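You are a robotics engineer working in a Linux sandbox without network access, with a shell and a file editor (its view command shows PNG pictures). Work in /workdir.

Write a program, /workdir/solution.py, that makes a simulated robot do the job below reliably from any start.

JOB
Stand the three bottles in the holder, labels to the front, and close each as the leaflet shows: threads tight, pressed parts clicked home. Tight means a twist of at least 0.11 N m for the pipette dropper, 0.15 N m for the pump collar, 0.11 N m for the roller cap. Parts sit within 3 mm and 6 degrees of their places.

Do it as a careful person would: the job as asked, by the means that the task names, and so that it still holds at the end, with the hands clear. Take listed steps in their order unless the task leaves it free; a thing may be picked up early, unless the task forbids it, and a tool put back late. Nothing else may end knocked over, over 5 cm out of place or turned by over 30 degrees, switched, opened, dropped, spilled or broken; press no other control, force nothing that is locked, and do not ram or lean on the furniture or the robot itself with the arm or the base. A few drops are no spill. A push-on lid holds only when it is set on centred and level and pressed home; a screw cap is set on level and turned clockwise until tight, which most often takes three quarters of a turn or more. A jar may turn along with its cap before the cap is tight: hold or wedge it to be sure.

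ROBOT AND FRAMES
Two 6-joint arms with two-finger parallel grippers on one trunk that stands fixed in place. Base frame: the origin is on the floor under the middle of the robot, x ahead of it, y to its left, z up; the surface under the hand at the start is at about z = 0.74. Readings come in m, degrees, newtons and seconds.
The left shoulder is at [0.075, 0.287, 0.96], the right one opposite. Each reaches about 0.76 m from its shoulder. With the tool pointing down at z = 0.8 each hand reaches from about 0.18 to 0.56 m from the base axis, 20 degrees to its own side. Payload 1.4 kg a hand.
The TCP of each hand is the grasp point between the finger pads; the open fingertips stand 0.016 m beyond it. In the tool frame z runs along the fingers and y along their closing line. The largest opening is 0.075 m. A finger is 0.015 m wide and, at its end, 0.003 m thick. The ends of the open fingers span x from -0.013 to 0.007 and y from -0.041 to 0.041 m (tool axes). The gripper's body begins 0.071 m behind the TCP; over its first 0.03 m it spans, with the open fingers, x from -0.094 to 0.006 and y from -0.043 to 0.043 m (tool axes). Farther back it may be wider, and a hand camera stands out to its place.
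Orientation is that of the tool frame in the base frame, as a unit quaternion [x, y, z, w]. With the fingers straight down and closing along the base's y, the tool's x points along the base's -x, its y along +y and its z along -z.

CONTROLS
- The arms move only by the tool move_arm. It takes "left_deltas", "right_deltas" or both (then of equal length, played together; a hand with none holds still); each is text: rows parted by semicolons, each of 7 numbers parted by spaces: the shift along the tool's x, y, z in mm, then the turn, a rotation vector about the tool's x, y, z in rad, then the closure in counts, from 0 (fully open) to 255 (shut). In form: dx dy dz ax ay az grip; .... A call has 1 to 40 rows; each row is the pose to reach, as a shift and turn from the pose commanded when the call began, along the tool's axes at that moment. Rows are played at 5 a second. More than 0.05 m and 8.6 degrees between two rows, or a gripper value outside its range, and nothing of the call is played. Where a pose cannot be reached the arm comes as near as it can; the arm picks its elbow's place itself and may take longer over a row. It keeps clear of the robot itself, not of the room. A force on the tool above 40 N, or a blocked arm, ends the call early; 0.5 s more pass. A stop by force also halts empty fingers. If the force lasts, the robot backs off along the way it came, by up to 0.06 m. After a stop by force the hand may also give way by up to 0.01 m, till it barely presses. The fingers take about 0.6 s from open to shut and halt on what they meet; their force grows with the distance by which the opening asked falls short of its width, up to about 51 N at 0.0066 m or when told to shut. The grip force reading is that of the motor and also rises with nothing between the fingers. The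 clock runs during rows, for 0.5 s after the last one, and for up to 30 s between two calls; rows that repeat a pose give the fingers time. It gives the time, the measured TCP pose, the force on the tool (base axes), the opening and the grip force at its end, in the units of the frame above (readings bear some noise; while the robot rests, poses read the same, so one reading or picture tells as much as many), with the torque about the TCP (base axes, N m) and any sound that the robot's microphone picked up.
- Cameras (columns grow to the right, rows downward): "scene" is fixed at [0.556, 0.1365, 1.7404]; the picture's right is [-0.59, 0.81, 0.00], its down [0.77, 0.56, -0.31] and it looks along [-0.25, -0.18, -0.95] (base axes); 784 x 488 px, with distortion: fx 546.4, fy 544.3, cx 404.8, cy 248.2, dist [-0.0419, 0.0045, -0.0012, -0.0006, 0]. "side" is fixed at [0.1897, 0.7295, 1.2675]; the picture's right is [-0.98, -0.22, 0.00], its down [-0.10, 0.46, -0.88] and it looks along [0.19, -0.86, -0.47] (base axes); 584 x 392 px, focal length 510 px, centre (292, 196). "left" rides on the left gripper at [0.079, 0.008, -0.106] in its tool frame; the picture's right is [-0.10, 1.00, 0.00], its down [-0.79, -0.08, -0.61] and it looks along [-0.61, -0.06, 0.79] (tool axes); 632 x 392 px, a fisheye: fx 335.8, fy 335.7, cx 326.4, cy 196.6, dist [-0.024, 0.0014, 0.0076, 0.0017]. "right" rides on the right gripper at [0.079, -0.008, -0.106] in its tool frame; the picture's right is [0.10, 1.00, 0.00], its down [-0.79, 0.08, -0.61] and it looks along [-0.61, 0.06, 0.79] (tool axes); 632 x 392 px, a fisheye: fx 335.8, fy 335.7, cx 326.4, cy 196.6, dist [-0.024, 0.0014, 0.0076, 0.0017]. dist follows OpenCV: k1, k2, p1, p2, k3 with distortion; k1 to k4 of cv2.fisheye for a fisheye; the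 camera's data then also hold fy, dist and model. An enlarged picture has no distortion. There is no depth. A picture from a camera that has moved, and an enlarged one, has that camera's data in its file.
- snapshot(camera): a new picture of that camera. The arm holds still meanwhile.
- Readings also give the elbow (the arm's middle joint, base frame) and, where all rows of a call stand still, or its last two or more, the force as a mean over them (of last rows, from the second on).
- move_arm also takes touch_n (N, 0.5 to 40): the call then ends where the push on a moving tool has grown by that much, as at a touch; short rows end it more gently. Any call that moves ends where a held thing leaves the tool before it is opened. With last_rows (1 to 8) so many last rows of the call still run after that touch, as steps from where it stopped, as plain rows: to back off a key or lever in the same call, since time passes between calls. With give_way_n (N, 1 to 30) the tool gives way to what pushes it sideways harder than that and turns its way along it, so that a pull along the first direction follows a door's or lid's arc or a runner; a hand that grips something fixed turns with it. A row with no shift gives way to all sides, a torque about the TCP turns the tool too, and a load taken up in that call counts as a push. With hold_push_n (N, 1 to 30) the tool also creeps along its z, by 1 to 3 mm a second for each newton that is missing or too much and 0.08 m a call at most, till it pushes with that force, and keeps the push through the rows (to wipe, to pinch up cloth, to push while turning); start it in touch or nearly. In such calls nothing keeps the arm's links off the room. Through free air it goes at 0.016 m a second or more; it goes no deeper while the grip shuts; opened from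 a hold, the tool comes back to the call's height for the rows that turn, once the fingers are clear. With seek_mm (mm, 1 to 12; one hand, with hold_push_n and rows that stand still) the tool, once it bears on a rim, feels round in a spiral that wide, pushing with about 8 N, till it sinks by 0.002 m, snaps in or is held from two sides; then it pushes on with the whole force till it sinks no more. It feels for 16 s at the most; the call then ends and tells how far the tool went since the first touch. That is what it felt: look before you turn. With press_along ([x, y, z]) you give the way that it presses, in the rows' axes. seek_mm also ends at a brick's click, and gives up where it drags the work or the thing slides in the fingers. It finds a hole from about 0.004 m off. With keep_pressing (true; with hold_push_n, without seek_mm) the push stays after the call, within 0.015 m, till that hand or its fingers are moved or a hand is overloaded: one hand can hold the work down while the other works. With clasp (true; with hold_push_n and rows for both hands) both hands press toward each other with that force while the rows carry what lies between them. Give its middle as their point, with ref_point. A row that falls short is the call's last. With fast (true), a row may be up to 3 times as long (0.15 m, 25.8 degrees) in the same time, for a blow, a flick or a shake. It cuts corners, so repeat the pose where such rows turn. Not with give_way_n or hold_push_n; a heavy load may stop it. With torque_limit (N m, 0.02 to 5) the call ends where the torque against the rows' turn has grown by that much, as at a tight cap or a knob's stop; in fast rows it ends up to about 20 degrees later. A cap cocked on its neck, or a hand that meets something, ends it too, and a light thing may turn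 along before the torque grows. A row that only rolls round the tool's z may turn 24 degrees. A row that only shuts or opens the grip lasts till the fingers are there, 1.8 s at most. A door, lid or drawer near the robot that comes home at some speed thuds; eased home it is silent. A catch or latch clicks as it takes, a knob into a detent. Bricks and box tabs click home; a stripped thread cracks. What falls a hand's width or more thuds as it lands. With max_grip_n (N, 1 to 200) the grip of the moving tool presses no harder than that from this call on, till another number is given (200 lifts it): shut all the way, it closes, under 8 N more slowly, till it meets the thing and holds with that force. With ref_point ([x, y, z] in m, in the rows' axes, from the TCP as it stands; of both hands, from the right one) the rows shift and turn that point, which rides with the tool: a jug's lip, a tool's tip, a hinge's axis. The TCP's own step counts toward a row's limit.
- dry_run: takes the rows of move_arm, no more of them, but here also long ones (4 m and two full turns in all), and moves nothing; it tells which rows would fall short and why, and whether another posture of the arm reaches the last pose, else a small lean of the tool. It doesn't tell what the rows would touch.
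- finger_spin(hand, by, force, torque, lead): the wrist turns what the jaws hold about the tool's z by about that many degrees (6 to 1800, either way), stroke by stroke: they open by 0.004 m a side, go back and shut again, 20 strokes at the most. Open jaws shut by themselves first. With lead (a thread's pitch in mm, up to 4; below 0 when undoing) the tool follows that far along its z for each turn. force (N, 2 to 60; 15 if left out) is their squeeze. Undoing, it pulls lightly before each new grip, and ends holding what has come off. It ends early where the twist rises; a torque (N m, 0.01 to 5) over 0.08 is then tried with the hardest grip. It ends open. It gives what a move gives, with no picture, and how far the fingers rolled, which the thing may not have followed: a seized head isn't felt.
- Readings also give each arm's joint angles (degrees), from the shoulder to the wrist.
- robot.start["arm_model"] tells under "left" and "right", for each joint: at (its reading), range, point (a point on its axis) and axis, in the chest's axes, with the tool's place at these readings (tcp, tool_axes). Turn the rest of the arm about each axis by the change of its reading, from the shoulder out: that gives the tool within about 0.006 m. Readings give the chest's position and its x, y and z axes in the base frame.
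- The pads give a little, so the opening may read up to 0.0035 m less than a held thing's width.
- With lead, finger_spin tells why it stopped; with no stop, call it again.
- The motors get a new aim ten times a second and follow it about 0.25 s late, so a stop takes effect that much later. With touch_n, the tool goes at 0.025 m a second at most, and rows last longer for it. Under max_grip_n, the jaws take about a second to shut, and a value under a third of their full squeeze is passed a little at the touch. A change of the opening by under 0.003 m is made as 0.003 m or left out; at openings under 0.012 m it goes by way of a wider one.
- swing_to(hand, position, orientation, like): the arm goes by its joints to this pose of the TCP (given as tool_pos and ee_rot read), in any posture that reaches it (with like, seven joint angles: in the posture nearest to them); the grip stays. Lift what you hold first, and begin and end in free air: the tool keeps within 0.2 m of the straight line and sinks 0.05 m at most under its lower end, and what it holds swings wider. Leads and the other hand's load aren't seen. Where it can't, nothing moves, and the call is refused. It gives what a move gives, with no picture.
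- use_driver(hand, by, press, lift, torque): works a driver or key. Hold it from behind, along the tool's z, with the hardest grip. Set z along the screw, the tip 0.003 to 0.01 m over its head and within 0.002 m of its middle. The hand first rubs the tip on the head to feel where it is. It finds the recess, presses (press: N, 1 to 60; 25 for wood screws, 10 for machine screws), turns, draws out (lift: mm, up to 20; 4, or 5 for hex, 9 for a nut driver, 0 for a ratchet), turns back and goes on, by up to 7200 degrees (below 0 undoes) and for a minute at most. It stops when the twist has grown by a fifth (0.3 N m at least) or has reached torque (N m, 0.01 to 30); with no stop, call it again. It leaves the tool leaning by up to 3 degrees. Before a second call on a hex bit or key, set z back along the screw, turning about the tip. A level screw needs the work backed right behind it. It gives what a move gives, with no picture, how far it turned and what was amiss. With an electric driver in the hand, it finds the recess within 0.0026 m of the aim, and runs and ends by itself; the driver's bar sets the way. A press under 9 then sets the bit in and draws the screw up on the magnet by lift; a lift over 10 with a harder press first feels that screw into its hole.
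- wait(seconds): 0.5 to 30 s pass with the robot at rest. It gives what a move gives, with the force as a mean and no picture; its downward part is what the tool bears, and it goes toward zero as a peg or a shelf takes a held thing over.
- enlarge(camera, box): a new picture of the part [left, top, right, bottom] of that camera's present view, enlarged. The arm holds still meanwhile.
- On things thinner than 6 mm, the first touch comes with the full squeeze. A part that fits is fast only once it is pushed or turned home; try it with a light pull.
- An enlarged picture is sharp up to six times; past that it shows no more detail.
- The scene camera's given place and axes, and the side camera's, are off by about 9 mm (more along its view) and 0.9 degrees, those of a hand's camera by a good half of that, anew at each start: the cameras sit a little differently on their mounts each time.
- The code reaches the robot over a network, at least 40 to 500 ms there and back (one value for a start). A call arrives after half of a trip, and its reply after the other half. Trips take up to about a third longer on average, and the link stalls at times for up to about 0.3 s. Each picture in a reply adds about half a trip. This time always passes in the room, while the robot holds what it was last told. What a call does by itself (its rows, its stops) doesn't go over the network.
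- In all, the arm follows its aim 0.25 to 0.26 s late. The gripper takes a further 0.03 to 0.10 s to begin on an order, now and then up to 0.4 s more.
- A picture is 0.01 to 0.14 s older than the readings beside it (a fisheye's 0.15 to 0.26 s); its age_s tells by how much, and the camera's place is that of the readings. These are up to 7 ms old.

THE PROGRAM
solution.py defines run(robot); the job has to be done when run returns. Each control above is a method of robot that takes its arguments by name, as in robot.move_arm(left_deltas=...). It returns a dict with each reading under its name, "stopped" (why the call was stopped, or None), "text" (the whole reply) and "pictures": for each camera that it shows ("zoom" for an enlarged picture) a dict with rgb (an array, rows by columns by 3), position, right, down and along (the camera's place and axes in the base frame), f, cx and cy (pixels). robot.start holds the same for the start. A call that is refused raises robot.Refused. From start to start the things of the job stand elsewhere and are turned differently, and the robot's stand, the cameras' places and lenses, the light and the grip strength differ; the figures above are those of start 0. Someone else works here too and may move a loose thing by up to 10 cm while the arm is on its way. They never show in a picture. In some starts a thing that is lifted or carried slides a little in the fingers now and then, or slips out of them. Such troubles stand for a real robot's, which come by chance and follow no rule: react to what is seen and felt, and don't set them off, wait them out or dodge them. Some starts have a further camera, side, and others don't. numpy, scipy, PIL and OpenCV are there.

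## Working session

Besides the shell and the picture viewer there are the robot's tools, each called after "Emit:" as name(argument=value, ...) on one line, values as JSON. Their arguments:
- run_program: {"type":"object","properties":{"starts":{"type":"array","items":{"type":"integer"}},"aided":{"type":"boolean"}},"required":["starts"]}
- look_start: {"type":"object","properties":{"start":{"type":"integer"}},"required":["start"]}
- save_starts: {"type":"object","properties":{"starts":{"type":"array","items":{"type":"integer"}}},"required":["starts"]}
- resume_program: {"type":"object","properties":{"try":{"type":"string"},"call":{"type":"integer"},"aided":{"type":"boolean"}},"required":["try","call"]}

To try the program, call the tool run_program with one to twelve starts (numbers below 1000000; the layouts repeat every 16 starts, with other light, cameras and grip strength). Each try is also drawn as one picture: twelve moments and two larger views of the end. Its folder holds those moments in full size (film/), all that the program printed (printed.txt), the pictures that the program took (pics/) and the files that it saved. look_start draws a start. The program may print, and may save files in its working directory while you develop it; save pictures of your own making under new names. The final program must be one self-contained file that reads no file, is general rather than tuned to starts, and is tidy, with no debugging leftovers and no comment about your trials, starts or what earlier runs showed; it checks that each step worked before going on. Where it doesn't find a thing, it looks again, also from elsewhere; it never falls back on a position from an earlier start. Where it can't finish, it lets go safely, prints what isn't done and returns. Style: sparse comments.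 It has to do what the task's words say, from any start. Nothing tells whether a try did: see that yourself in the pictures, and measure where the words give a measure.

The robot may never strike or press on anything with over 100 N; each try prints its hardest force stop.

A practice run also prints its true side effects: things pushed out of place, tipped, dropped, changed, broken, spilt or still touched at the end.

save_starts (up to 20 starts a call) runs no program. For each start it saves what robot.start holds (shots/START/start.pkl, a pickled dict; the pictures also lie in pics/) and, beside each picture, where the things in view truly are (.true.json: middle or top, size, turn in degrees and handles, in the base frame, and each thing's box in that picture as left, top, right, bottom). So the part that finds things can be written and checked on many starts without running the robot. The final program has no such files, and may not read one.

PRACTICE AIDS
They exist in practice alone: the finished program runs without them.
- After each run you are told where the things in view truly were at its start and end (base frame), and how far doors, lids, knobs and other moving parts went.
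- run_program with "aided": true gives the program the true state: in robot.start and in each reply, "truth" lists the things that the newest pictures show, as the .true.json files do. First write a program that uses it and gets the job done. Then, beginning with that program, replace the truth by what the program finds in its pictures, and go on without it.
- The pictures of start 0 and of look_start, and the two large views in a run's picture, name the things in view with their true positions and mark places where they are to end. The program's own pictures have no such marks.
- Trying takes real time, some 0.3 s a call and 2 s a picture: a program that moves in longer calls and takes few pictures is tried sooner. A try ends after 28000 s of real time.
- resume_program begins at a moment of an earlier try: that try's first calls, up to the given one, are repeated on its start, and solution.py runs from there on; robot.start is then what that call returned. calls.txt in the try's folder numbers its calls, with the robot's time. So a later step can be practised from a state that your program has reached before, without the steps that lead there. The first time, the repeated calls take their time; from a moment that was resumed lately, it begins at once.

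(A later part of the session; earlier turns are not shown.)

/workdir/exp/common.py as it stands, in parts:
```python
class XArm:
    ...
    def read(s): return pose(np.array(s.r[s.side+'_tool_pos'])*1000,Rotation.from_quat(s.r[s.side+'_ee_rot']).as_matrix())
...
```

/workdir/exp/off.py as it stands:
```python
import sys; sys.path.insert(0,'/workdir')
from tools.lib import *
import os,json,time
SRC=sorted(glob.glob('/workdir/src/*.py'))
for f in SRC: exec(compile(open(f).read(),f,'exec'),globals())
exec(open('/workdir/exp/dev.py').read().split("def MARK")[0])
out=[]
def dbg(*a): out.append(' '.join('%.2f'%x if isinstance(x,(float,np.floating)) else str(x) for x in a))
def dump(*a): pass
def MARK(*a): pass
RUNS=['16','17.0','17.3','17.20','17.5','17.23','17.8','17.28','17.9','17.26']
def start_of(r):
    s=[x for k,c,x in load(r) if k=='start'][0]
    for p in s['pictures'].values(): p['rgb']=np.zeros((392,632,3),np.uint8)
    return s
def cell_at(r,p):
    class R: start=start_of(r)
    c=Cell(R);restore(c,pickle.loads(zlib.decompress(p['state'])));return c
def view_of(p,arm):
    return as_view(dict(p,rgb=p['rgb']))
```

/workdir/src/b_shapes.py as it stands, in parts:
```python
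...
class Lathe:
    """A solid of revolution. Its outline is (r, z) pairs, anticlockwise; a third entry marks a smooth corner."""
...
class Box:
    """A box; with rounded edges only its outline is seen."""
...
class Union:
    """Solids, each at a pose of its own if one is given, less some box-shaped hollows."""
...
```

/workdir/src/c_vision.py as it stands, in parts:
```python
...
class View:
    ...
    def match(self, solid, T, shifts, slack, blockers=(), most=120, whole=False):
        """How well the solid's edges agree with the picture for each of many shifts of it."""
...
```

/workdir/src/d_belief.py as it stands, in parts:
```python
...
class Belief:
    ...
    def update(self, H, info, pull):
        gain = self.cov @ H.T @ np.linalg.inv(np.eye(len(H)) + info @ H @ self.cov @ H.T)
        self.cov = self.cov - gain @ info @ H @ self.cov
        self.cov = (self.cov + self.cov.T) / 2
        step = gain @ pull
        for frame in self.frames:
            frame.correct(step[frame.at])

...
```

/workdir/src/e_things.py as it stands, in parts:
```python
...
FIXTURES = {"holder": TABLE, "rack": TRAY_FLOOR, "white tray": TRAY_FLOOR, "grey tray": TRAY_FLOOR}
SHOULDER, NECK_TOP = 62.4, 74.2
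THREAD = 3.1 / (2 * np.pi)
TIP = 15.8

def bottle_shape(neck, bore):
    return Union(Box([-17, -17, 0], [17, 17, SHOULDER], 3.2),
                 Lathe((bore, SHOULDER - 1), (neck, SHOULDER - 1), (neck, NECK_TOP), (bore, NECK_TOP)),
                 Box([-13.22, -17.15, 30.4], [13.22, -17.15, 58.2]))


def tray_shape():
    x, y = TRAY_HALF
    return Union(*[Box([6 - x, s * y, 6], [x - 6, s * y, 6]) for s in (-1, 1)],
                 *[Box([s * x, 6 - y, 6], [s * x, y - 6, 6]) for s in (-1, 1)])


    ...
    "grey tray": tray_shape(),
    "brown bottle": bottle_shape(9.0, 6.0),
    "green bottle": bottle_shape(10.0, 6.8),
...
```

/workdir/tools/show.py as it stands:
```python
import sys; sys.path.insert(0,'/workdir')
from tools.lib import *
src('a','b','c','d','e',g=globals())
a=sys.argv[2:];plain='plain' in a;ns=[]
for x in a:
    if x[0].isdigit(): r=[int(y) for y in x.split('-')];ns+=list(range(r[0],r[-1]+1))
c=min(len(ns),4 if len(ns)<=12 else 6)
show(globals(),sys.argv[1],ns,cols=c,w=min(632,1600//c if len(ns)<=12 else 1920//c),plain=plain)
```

```bash
cd /workdir && cp -r src exp/src_ctx5 && cat tools/ed.py && cat exp/ratio.py | head -30 && for r in 018_start13 018_start6; do grep -E "seen \[|resting| down |left " runs/$r/log.txt | grep -v "NOT SEEN" | cut -c1-170 | head -40; echo; done
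```

```text
def sub(f,a,b,n=1):
    f='/workdir/'+f;s=open(f).read();assert s.count(a)>=1,(f,a);open(f,'w').write(s.replace(a,b) if n==0 else s.replace(a,b,n))
def cut(f,a,b,new):
    f='/workdir/'+f;s=open(f).read();i=s.index(a);j=s.index(b,i+1) if b else len(s);open(f,'w').write(s[:i]+new+s[j:])
# scale of each seated part relative to its base, from coaxiality and known height
exec(open('/workdir/exp/off.py').read())
res={}
for r in sys.argv[1:]:
    for p in pics(r):
        if not p.get('state') or not p['fits']: continue
        F={s:(T,bl) for s,T,g,bl in p['fits'] if g}
        names=[n for n in F if isinstance(n,str) and n in HOLDS]
        if len(F)<2 or not names: continue
        c=cell_at(r,p)
        for n in names:
            t=c.things[n];b=c.seats[n].base;tr=p['truth']
            if t.parent is not b or b.name not in F or n not in tr or tr[n]['tilt']>2: continue
            v=view_of(p,None);S=lambda n:Fingers(*n[1:]) if isinstance(n,tuple) else SHAPES[n]
            B=v.refine(b.solid,F[b.name][0],np.linalg.inv(doubt(30,30,.25,1)),None,[(S(x),X) for x,X in F[b.name][1]],3.0)
            T0=pose(F[n][0][:3,3],B.T[:3,:3]@rot_z(bearing((inv(B.T)@F[n][0])[:3,0])))
            A=v.refine(t.solid,T0,np.linalg.inv(doubt(30,30,.25,.5)),None,[(S(x),X) for x,X in F[n][1]],3.0)
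            if min(A.support,B.support)<.55: continue
            eye=inv(B.T)[:3,3];mid=apply(inv(B.T)@A.T,t.middle);ax=c.seats[n].local[:3,3]+t.middle
            d=mid-eye;k=(ax-eye)[:2]@d[:2]/(d[:2]@d[:2]);z=eye[2]+k*d[2]-k*t.middle[2]
            foot=tr[n]['foot_top_z'][0]*1000-tr[b.name]['foot_top_z'][0]*1000+58*(n=='pump')
            kz=(foot-eye[2])/(d[2]-t.middle[2])
            res.setdefault(n,[]).append((100*(1/k-1),z-foot,100*(1/kz-1)))
for n,x in res.items(): x=np.array(x);print(n,len(x),'share by axis',np.round(np.median(x[:,0]),2),'sd',x[:,0].std().round(2),'dz then',np.round(np.median(x[:,1]),2),'share by height',np.round(np.median(x[:,2]),2),x[:,2].std().round(2))
[6] LOOK left [480. -40. 740.] 0 ['holder']
[8] LOOK left [460. 220. 740.] 0 ['white tray', 'brown bottle', 'green bottle', 'blue bottle', 'cap', 'cover']
[19] LOOK left [462.21 197.45 740.  ] 0 ['white tray', 'cover']
[24] LOOK left [441.56 195.31 740.  ] 0.800 ['cover']
[40] PLAN brown bottle 0.295 left h 66 lean 8.000 spin 30.000 via None
[62]  seen [-0.8   0.17 12.06] <brown  [366 -22 766 840] y-33 t0> <holder [417 -61 740 776] y-34 t0>
[64]  down [-0.45  0.51  0.41] [-0.4  1.   3.3] <brown  [366 -22 754 828] y-34 t0> <holder [417 -61 740 776] y-34 t0>
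[67]  left brown bottle [-64.35   0.89  14.56] [ 0.69 -0.63 -0.11] <brown  [366 -22 754 828] y-34 t0>
[67] PLAN green bottle 0.381 left h 66 lean 15.000 spin 20.000 via None
[84]  seen [ 0.14 -0.04 19.17] <green  [419 -58 775 849] y-33 t0> <holder [417 -61 740 776] y-34 t0>
[86]  down [-0.69 -0.47 -1.05] [-1.   0.1  1.6] <green  [419 -58 754 828] y-33 t0> <holder [417 -61 740 776] y-34 t0>
[89]  left green bottle [ 1.54  0.27 11.84] [ 0.38 -0.6  -0.08] <green  [419 -58 754 828] y-33 t0>
[89] PLAN blue bottle 1.682 left h 66 lean 28.000 spin 0.000 via None
[109]  seen [-1.5   0.88 13.4 ] <blue b [473 -93 764 839] y-34 t1> <holder [417 -61 740 776] y-34 t0>
[111]  down [-2.08 -0.16  1.72] [ 2.5 -1.7  3.7] <blue b [473 -93 754 828] y-34 t1> <holder [417 -61 740 776] y-34 t0>
[114]  left blue bottle [64.05  0.19 14.13] [ 0.06  0.36 -0.55] <blue b [473 -93 754 828] y-34 t0>
[134]  seen [-0.11 -0.23  1.77] <wiper [365 -22 821 834] y-50 t0> <brown  [365 -23 754 828] y-34 t0>
[135]  down [-0.63  0.36  1.91] [0.7 0.7 3.2] <wiper [365 -22 821 834] y-50 t0> <brown  [365 -23 754 828] y-34 t0>
[144]  left wiper [-0.02 -0.14 66.72] [-0.09  0.03 69.8 ] <wiper [366 -23 820 833] y-50 t0>
[161]  seen [ 0.34 -1.17 60.71] <droppe [367 -25 824 924] y43 t1> <brown  [366 -23 754 828] y-34 t1>
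[164]  down [-1.44  1.53 19.21] [-1.   0.4  0.2] <droppe [367 -25 783 882] y43 t1> <brown  [367 -23 754 828] y-34 t1>
[167]  left dropper [ 0.66  0.51 19.08] [ 0.47 -1.05 -0.11] <droppe [366 -23 771 870] y43 t0>
[167] STROKES dropper 2.786 left [  8.  80. 180.]
[201]  left dropper [-0.14 -0.37 12.23] [-0.63 -0.03 -0.1 ] <droppe [366 -22 765 864] y43 t0>
[219]  seen [-0.35 -1.83 49.82] <pump [418 -59 819 898] y-34 t1> <green  [419 -58 754 828] y-33 t0>
[223]  down [-1.    0.47  1.35] [1.2 0.7 2.8] <pump [419 -59 770 850] y-33 t1> <green  [419 -58 754 828] y-33 t0>
[226]  left pump [-0.08 -0.62 75.52] [  0.2    0.15 179.81] <pump [419 -58 770 849] y-33 t0>
[243]  seen [0.25 2.94 9.45] <collar [419 -58 825 840] y-44 t0> <green  [419 -58 754 828] y-35 t0>
[243]  resting [ 0.32  2.04 10.21] size 0.77%
[258]  seen [ 0.07 -2.21  8.28] <collar [421 -54 847 862] y-46 t0> <green  [421 -54 776 850] y-36 t0>
[258]  resting [ 0.2  -3.42  9.26] size 0.17%
[270]  seen [ 0.18 -1.89  7.74] <collar [421 -53 847 863] y-49 t3> <green  [419 -54 776 851] y-39 t3>
[271]  down [-0.63 -1.59  7.87] [0.  0.2 2.5] <collar [421 -53 847 863] y-49 t3> <green  [420 -54 776 851] y-39 t3>
[284] LOOK left [460.   0. 740.] 0 ['collar']
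[287] LOOK left [300.   0. 740.] 0 ['collar']
[290] LOOK left [600.   0. 740.] 0 ['collar']
[304] LOOK left [460.   0. 740.] 0.400 ['collar']
[309] LOOK left [300.   0. 740.] 0.400 ['collar']
[312] LOOK left [600.   0. 740.] 0.400 ['collar']
[315] PLAN collar inf left h 4.500 lean -9.000 spin 0.000 via None

[6] LOOK left [480. -40. 740.] 0 ['holder']
[8] LOOK left [460. 220. 740.] 0 ['white tray', 'brown bottle', 'green bottle', 'blue bottle', 'cap', 'cover']
[26] PLAN brown bottle 0.099 left h 66 lean 15.000 spin 40.000 via None
[54]  seen [-1.11 -0.39 16.04] <brown  [400 -69 766 840] y-63 t0> <holder [ 426 -129  740  776] y-63 t0>
[56]  down [-1.06  0.09  3.06] [ 7.  -6.9  5.9] <brown  [400 -69 754 828] y-63 t0> <holder [ 426 -129  740  776] y-63 t0>
[59]  left brown bottle [-65.61  -0.46  16.01] [-0.22 -0.51  0.58] <brown  [401 -69 754 828] y-62 t0>
[59] PLAN green bottle 0.999 left h 66 lean 28.000 spin 40.000 via None
[82]  seen [-1.23 -0.46 13.61] <green  [ 429 -127  767  841] y-63 t1> <holder [ 426 -129  740  776] y-63 t0>
[84]  down [-1.06  0.19  0.02] [ 1.  -2.1  2.6] <green  [ 429 -126  754  828] y-63 t0> <holder [ 426 -129  740  776] y-63 t0>
[87]  left green bottle [-0.18 -0.63 13.69] [-0.3  -0.18 -0.07] <green  [ 429 -126  754  828] y-63 t0>
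[87] PLAN blue bottle 2.985 left h 66 lean 40.000 spin 20.000 via None
[110]  seen [-3.07 -0.18 15.71] <blue b [ 459 -183  768  843] y-63 t1> <holder [ 426 -129  740  776] y-63 t0>
[112]  down [-2.07  0.05  0.52] [ 5.  -8.   3.7] <blue b [ 459 -183  754  828] y-63 t0> <holder [ 426 -129  740  776] y-63 t0>
[115]  left blue bottle [62.3  -0.11 15.44] [-0.11  0.57 -1.24] <blue b [ 459 -184  754  828] y-63 t0>
[131]  left dropper [ 398.42 -356.39  754.93] [ 86.37  54.5  -89.14] <droppe [ 365 -406  739  774] y154 t90>
[156]  seen [0.38 0.6  9.12] <wiper [402 -69 828 841] y-85 t1> <brown  [401 -69 754 828] y-62 t0>
[156]  resting [0.47 1.31 8.46] size 1.85%
[164]  seen [ 0.06 -0.8   3.06] <wiper [400 -70 822 835] y-85 t1> <brown  [400 -70 754 828] y-62 t1>
[165]  down [-0.46 -1.11  3.03] [2.4 1.8 3.9] <wiper [400 -70 822 835] y-85 t1> <brown  [400 -70 754 828] y-62 t1>
[175]  left wiper [ 0.01 -0.28 66.8 ] [-0.17  0.01 79.9 ] <wiper [401 -69 820 833] y-85 t0>
[200]  seen [ 0.06 -1.   63.27] <droppe [403 -74 825 925] y-77 t3> <brown  [401 -70 754 829] y-62 t1>
[203]  down [-1.56  2.41 20.24] [-0.8  0.2 -0.6] <droppe [404 -72 782 883] y-79 t5> <brown  [402 -70 754 829] y-63 t2>
[206]  left dropper [ 2.91  1.57 21.74] [ 1.43 -5.68 20.05] <droppe [401 -70 771 870] y-77 t0>
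[237]  left dropper [ 3.49  1.26 12.56] [ 0.92 -4.95 20.04] <droppe [401 -70 765 864] y-74 t0>
[258]  seen [ 0.57 -1.84 52.43] <pump [ 427 -128  820  899] y-45 t1> <green  [ 429 -126  754  828] y-63 t0>
[262]  down [-0.64  1.21  2.88] [0.1 0.5 2.9] <pump [ 429 -126  771  850] y-46 t1> <green  [ 429 -127  754  828] y-63 t0>
[265]  left pump [-0.55 -0.49 75.92] [  -0.69    0.22 -159.85] <pump [ 429 -126  770  849] y-46 t0>
[286]  seen [ 0.54 -1.93  8.36] <collar [ 429 -126  825  840] y-52 t1> <green  [ 429 -127  754  828] y-63 t1>
[286]  resting [ 0.85 -3.07  9.41] size 0.37%
[298]  seen [ 1.25 14.98 30.35] <collar [ 444 -119  847  863] y-52 t3> <green  [ 442 -120  776  851] y-63 t3>
[298]  resting [ 0.99  5.1  13.91] size 1.13%
[308]  seen [ 0.8  13.35 25.38] <collar [ 444 -117  847  865] y-52 t7> <green  [ 440 -120  776  853] y-63 t7>
[308]  resting [ 0.58  4.57 12.64] size 1.15%
[316]  seen [ 0.27 11.77 21.18] <collar [ 444 -119  847  863] y-62 t2> <green  [ 443 -120  776  851] y-70 t2>
[316]  resting [-0.22  4.63 12.  ] size 1.10%
[326]  seen [ 0.05 -1.24  6.98] <collar [ 441 -121  847  863] y-63 t1> <green  [ 441 -122  776  851] y-70 t1>
[327]  down [-0.55 -1.33  6.85] [ 1.5 -0.2  4.3] <collar [ 441 -121  847  863] y-63 t1> <green  [ 441 -122  776  851] y-69 t1>
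[342] LOOK left [460.   0. 740.] 0 ['collar']
[348] LOOK left [300.   0. 740.] 0 ['collar']
[355] LOOK left [600.   0. 740.] 0 ['collar']
```

```bash
cd /workdir && cat > /tmp/e1.py <<'EOF'
import sys,re; sys.path.insert(0,'/workdir')
from tools.ed import *
f='src/e_things.py'
cut(f,'SHOULDER, NECK_TOP','THREAD =','SHOULDER, NECK_TOP = 62.93, 74.83\n')
cut(f,'def bottle_shape','def tray_shape','''def bottle_shape(neck, bore):
    return Union(Box([-17.14, -17.14, 0], [17.14, 17.14, SHOULDER], 3.23),
                 Lathe((bore, SHOULDER - 1), (neck, SHOULDER - 1), (neck, NECK_TOP), (bore, NECK_TOP)),
                 Box([-13.33, -17.3, 30.66], [13.33, -17.3, 58.7]))


''')
s=open('/workdir/'+f).read()
K=dict(wiper=2.4,dropper=1.05,ball=2.15,cap=1.25,collar=2.05,button=2.85,cover=.35)
K.update({c+' bottle':.85 for c in('brown','green','blue')})
a=s.index('    "brown bottle": bottle_shape');b=s.index('}\n',a)
items=re.split(r'(?=^    "[a-z ]+": )',s[a:b],flags=re.M);out=''
for it in items:
    m=re.match(r'    "([a-z ]+)"',it)
    if m and m.group(1) in K:
        k=1+K[m.group(1)]/100
        it=re.sub(r'\d+\.?\d*',lambda x:('%.2f'%(float(x.group())*k)).rstrip('0').rstrip('.') if float(x.group()) else '0',it)
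    out+=it
open('/workdir/'+f,'w').write(s[:a]+out+s[b:]);print(out)
EOF
python3 /tmp/e1.py
```

```text
    "brown bottle": bottle_shape(9.08, 6.05),
    "green bottle": bottle_shape(10.08, 6.86),
    "blue bottle": bottle_shape(8.07, 6.05),
    "wiper": Lathe((3.75, 0), (5.07, 0), (5.8, 1.02), (5.8, 8.5), (8.7, 8.5), (8.7, 13.57), (5.81, 13.57), (3.75, 11.52)),
    "dropper": Lathe((0, 0), (1.18, 0), (3.07, 10.26, SMOOTH), (3.07, 68.51), (10.81, 68.51), (10.81, 53.76), (12.93, 53.76),
                     (12.93, 71.19, SMOOTH), (12.13, 72), (7.07, 72), (7.88, 89.23, SMOOTH), (6.65, 97.31, SMOOTH),
                     (3.03, 100.34, SMOOTH), (0, 100.65)),
    "pump": Lathe((0, -58), (1.5, -58), (1.5, -20), (4.8, -20), (4.8, 0), (10, 0), (10, 2.6), (6.63, 2.6), (6.63, 12.05),
                  (5.62, 13.05), (2.25, 13.05), (2.25, 20.6), (1.75, 21.1), (0, 21.1)),
    "collar": Lathe((11.23, 0), (13.37, 0), (13.37, 14.59), (7.32, 14.59), (7.32, 12.25), (11.23, 12.25)),
    "button": Lathe((0, 0), (7.25, 0), (7.25, 13.27), (6.24, 14.3), (0, 14.3)),
    "cover": Lathe((0, 0), (16.66, 0), (16.66, 46.96), (0, 46.96)),
    "ball": Lathe((0, 0), (5.11, 0), (5.84, 1.02), (5.84, 8.46), (7.66, 8.46), (7.66, 16.93), (6.13, 18.46), (4.72, 18.46),
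                  *dome(4.82, 17.77)),
    "cap": Lathe((0, 0), (12.15, 0), (12.15, 29.92), (10.63, 31.44), (0, 31.44)),
```

```bash
cd /workdir && grep -h TEXT runs/01*/log.txt | sed 's/^\[[0-9]*\] *//' | cut -c1-160 | sort | uniq -c | sort -rn | head -20; grep -h -E "guesses|rivals" runs/018_start13/log.txt | head -24 | cut -c1-260
```

```text
      8 TEXT ['heard: snap']
[8]  guesses True [('holder', 0.82, [418.0, -56.0])]
[8]  rivals [('holder', 0.82)]
[10]  guesses True [('white tray', 0.55, [445.0, 200.0])]
[10]  rivals [('white tray', 0.56)]
[10]  guesses True [('blue bottle', 0.88, [517.0, 239.0]), ('green bottle', 0.87, [442.0, 240.0]), ('brown bottle', 0.87, [514.0, 152.0]), ('brown bottle', 0.87, [518.0, 144.0]), ('brown bottle', 0.87, [514.0, 154.0]), ('blue bottle', 0.87, [519.0, 238.0]), ('
[11]  rivals [('blue bottle', 0.88), ('blue bottle', 0.83), ('blue bottle', 0.38)]
[12]  rivals [('green bottle', 0.9), ('green bottle', 0.88)]
[13]  rivals [('brown bottle', 0.85), ('brown bottle', 0.47), ('brown bottle', 0.85), ('brown bottle', 0.45)]
[14]  rivals [('cap', 0.91)]
[15]  rivals [('cover', 0.52)]
[16]  rivals [('cover', 0.0)]
[17]  rivals [('cover', 0.36)]
[18]  rivals [('cover', 0.0)]
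[18]  guesses False [('cover', 0.45, [660.0, 79.0])]
[19]  rivals [('cover', 0.34)]
[21]  guesses True [('white tray', 0.98, [442.0, 193.0])]
[21]  rivals [('white tray', 0.98)]
[21]  guesses True [('cover', 0.73, [368.0, 235.0]), ('cover', 0.46, [643.0, 187.0])]
[22]  rivals [('cover', 0.45)]
[23]  rivals [('cover', 0.36)]
[23]  guesses False [('cover', 0.44, [663.0, 81.0])]
[24]  rivals [('cover', 0.31)]
[26]  guesses True [('cover', 0.87, [370.0, 236.0]), ('cover', 0.57, [647.0, 191.0]), ('cover', 0.44, [658.0, 86.0])]
[27]  rivals [('cover', 0.85)]
```

```bash
cd /workdir && sed -n 1,70p runs/018_start13/log.txt | grep -E "pic|rivals" | cut -c1-100 | head -40; cat exp/off.py exp/fchk.py exp/zchk.py
```

```text
[3]  pic 1 f 338
[6]  pic 2 f 335
[8]  pic 3 f 541
[8]  rivals [('holder', 0.82)]
[10]  pic 4 f 544
[10]  rivals [('white tray', 0.56)]
[11]  pic 5 f 1584
[11]  rivals [('blue bottle', 0.88), ('blue bottle', 0.83), ('blue bottle', 0.38)]
[12]  pic 6 f 1353
[12]  rivals [('green bottle', 0.9), ('green bottle', 0.88)]
[13]  pic 7 f 1666
[13]  rivals [('brown bottle', 0.85), ('brown bottle', 0.47), ('brown bottle', 0.85), ('brown bottle
[14]  pic 8 f 1627
[14]  rivals [('cap', 0.91)]
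[15]  pic 9 f 1748
[15]  rivals [('cover', 0.52)]
[16]  pic 10 f 1861
[16]  rivals [('cover', 0.0)]
[17]  pic 11 f 1981
[17]  rivals [('cover', 0.36)]
[18]  pic 12 f 1752
[18]  rivals [('cover', 0.0)]
[19]  pic 13 f 1956
[19]  rivals [('cover', 0.34)]
[21]  pic 14 f 542
[21]  rivals [('white tray', 0.98)]
[22]  pic 15 f 1737
[22]  rivals [('cover', 0.45)]
[23]  pic 16 f 1948
[23]  rivals [('cover', 0.36)]
[24]  pic 17 f 1964
[24]  rivals [('cover', 0.31)]
[26]  pic 18 f 547
import sys; sys.path.insert(0,'/workdir')
from tools.lib import *
import os,json,time
SRC=sorted(glob.glob('/workdir/src/*.py'))
for f in SRC: exec(compile(open(f).read(),f,'exec'),globals())
exec(open('/workdir/exp/dev.py').read().split("def MARK")[0])
out=[]
def dbg(*a): out.append(' '.join('%.2f'%x if isinstance(x,(float,np.floating)) else str(x) for x in a))
def dump(*a): pass
def MARK(*a): pass
RUNS=['16','17.0','17.3','17.20','17.5','17.23','17.8','17.28','17.9','17.26']
def start_of(r):
    s=[x for k,c,x in load(r) if k=='start'][0]
    for p in s['pictures'].values(): p['rgb']=np.zeros((392,632,3),np.uint8)
    return s
def cell_at(r,p):
    class R: start=start_of(r)
    c=Cell(R);restore(c,pickle.loads(zlib.decompress(p['state'])));return c
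def view_of(p,arm):
    return as_view(dict(p,rgb=p['rgb']))
exec(open('/workdir/exp/off.py').read())
def lookout(*a): return True
for r in (sys.argv[2:] or RUNS):
    P={p['n']:p for p in pics(r)};c=cell_at(r,P[3]);print('=====',r);t0=time.time();npic=0
    for t in c.things.values(): t.known=False
    for n,a,zs,want in((3,0,(),['holder']),(4,0,(5,6,7),['white tray',*TRAY_LOADS['white tray']]),(8,1,(),['holder']),(9,1,range(10,16),['grey tray',*TRAY_LOADS['grey tray']])):
        arm=c.arms[a];arm.joints.moved_to(cell_at(r,P[n]).arms[a].q,1);DBG['truth']=P[n]['truth'];v=view_of(P[n],arm);out.clear()
        def picture(point,span):
            global npic
            if span==380: return v
            npic+=1;Z=[]
            for z in zs:
                w=view_of(P[z],arm);uv=w.project(apply(inv(arm.camera.pose()),point))
                if w.shows(uv,(span-30)/2.4*w.f/400): Z.append((norm(uv-w.centre),z))
            if not Z: out.append('  (no zoom)');return v
            return view_of(P[min(Z)[1]],arm)
        arm.picture=picture
        look_over(c,arm,np.array({3:(480,-40,740),4:(500,180,740),8:(480,-90,740),9:(450,-360,740)}[n]),0,[c.things[w] for w in want])
        for l in out:
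            if sys.argv[1]=='v' and 'fit' not in l or ('rivals' in l or 'label' in l) and sys.argv[1]=='r' or 'label' in l and sys.argv[1]=='l': print(n,l[:200])
    print('missing',[t.name for t in c.things.values() if not t.known],'%.0fs'%(time.time()-t0),npic,'zooms; err',' '.join('%s %.0f'%(t.name[:4],norm((t.centre()-apply(truepose(DBG['truth'][t.name]),t.middle))[:2])) for t in c.things.values() if t.known and t.name in DBG['truth']),'yaw',[(round(wrap(bearing(c.things[b].pose()[:3,0])-DBG['truth'][b]['yaw']*DEG)/DEG),len(c.things[b].faces)) for b in BOTTLES])
# zoom scores of the true thing, with overlays
exec(open('/workdir/exp/off.py').read())
ims=[]
for name,r in [(n,r) for n in sys.argv[1:] for r in RUNS]:
    P={p['n']:p for p in pics(r)};txt=open(rd(r)+'/log.txt').read().split('\n')
    n=[int(txt[i+1].split()[2]) for i,l in enumerate(txt) if l.endswith('zoom '+name)]
    if not n: continue
    p=P[n[0]];c=cell_at(r,p);arm=c.arms[n[0]>8];v=view_of(p,arm);t=c.things[name]
    s=c.sight(v,arm,t,doubt(2,0,0,0));bl=c.blockers(arm,t)
    if not hasattr(s,"fit"): continue
    f=s.fit
    whole=len(v.visible_edges(t.solid,f.T,(),4.0,True)[0])
    print(r,'sup %.2f weak %.2f n %d/%d grain %.2f'%(f.support,f.weakest,f.count,whole,v.grain))
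    im=np.clip(v.rgb,0,255).astype(np.uint8)
    Q,tt=v.visible_edges(t.solid,f.T,bl,7);_,uv,nn=v.outline(Q,tt,f.T);off,cl=v.nearest_edges(uv,nn,2.0)
    for u,o,k in zip(uv,off,cl): cv2.circle(im,(int(round(u[0])),int(round(u[1]))),1,(0,255,0) if k>.5 and abs(o)<.8 else (255,0,0),-1)
    m=v.project(apply(f.T,t.middle)).astype(int);h=int(1.15*t.radius*v.f/norm(f.T[:3,3]))
    ims.append(im[max(m[1]-h,0):m[1]+h,max(m[0]-h,0):m[0]+h][::-1,::-1])
sheet(ims,6,"a.jpg",300)
```

```bash
cd /workdir && OMP_NUM_THREADS=1 python3 tools/show.py 18.13 4 9 14 15 18 19
```

```text
(no output)
```

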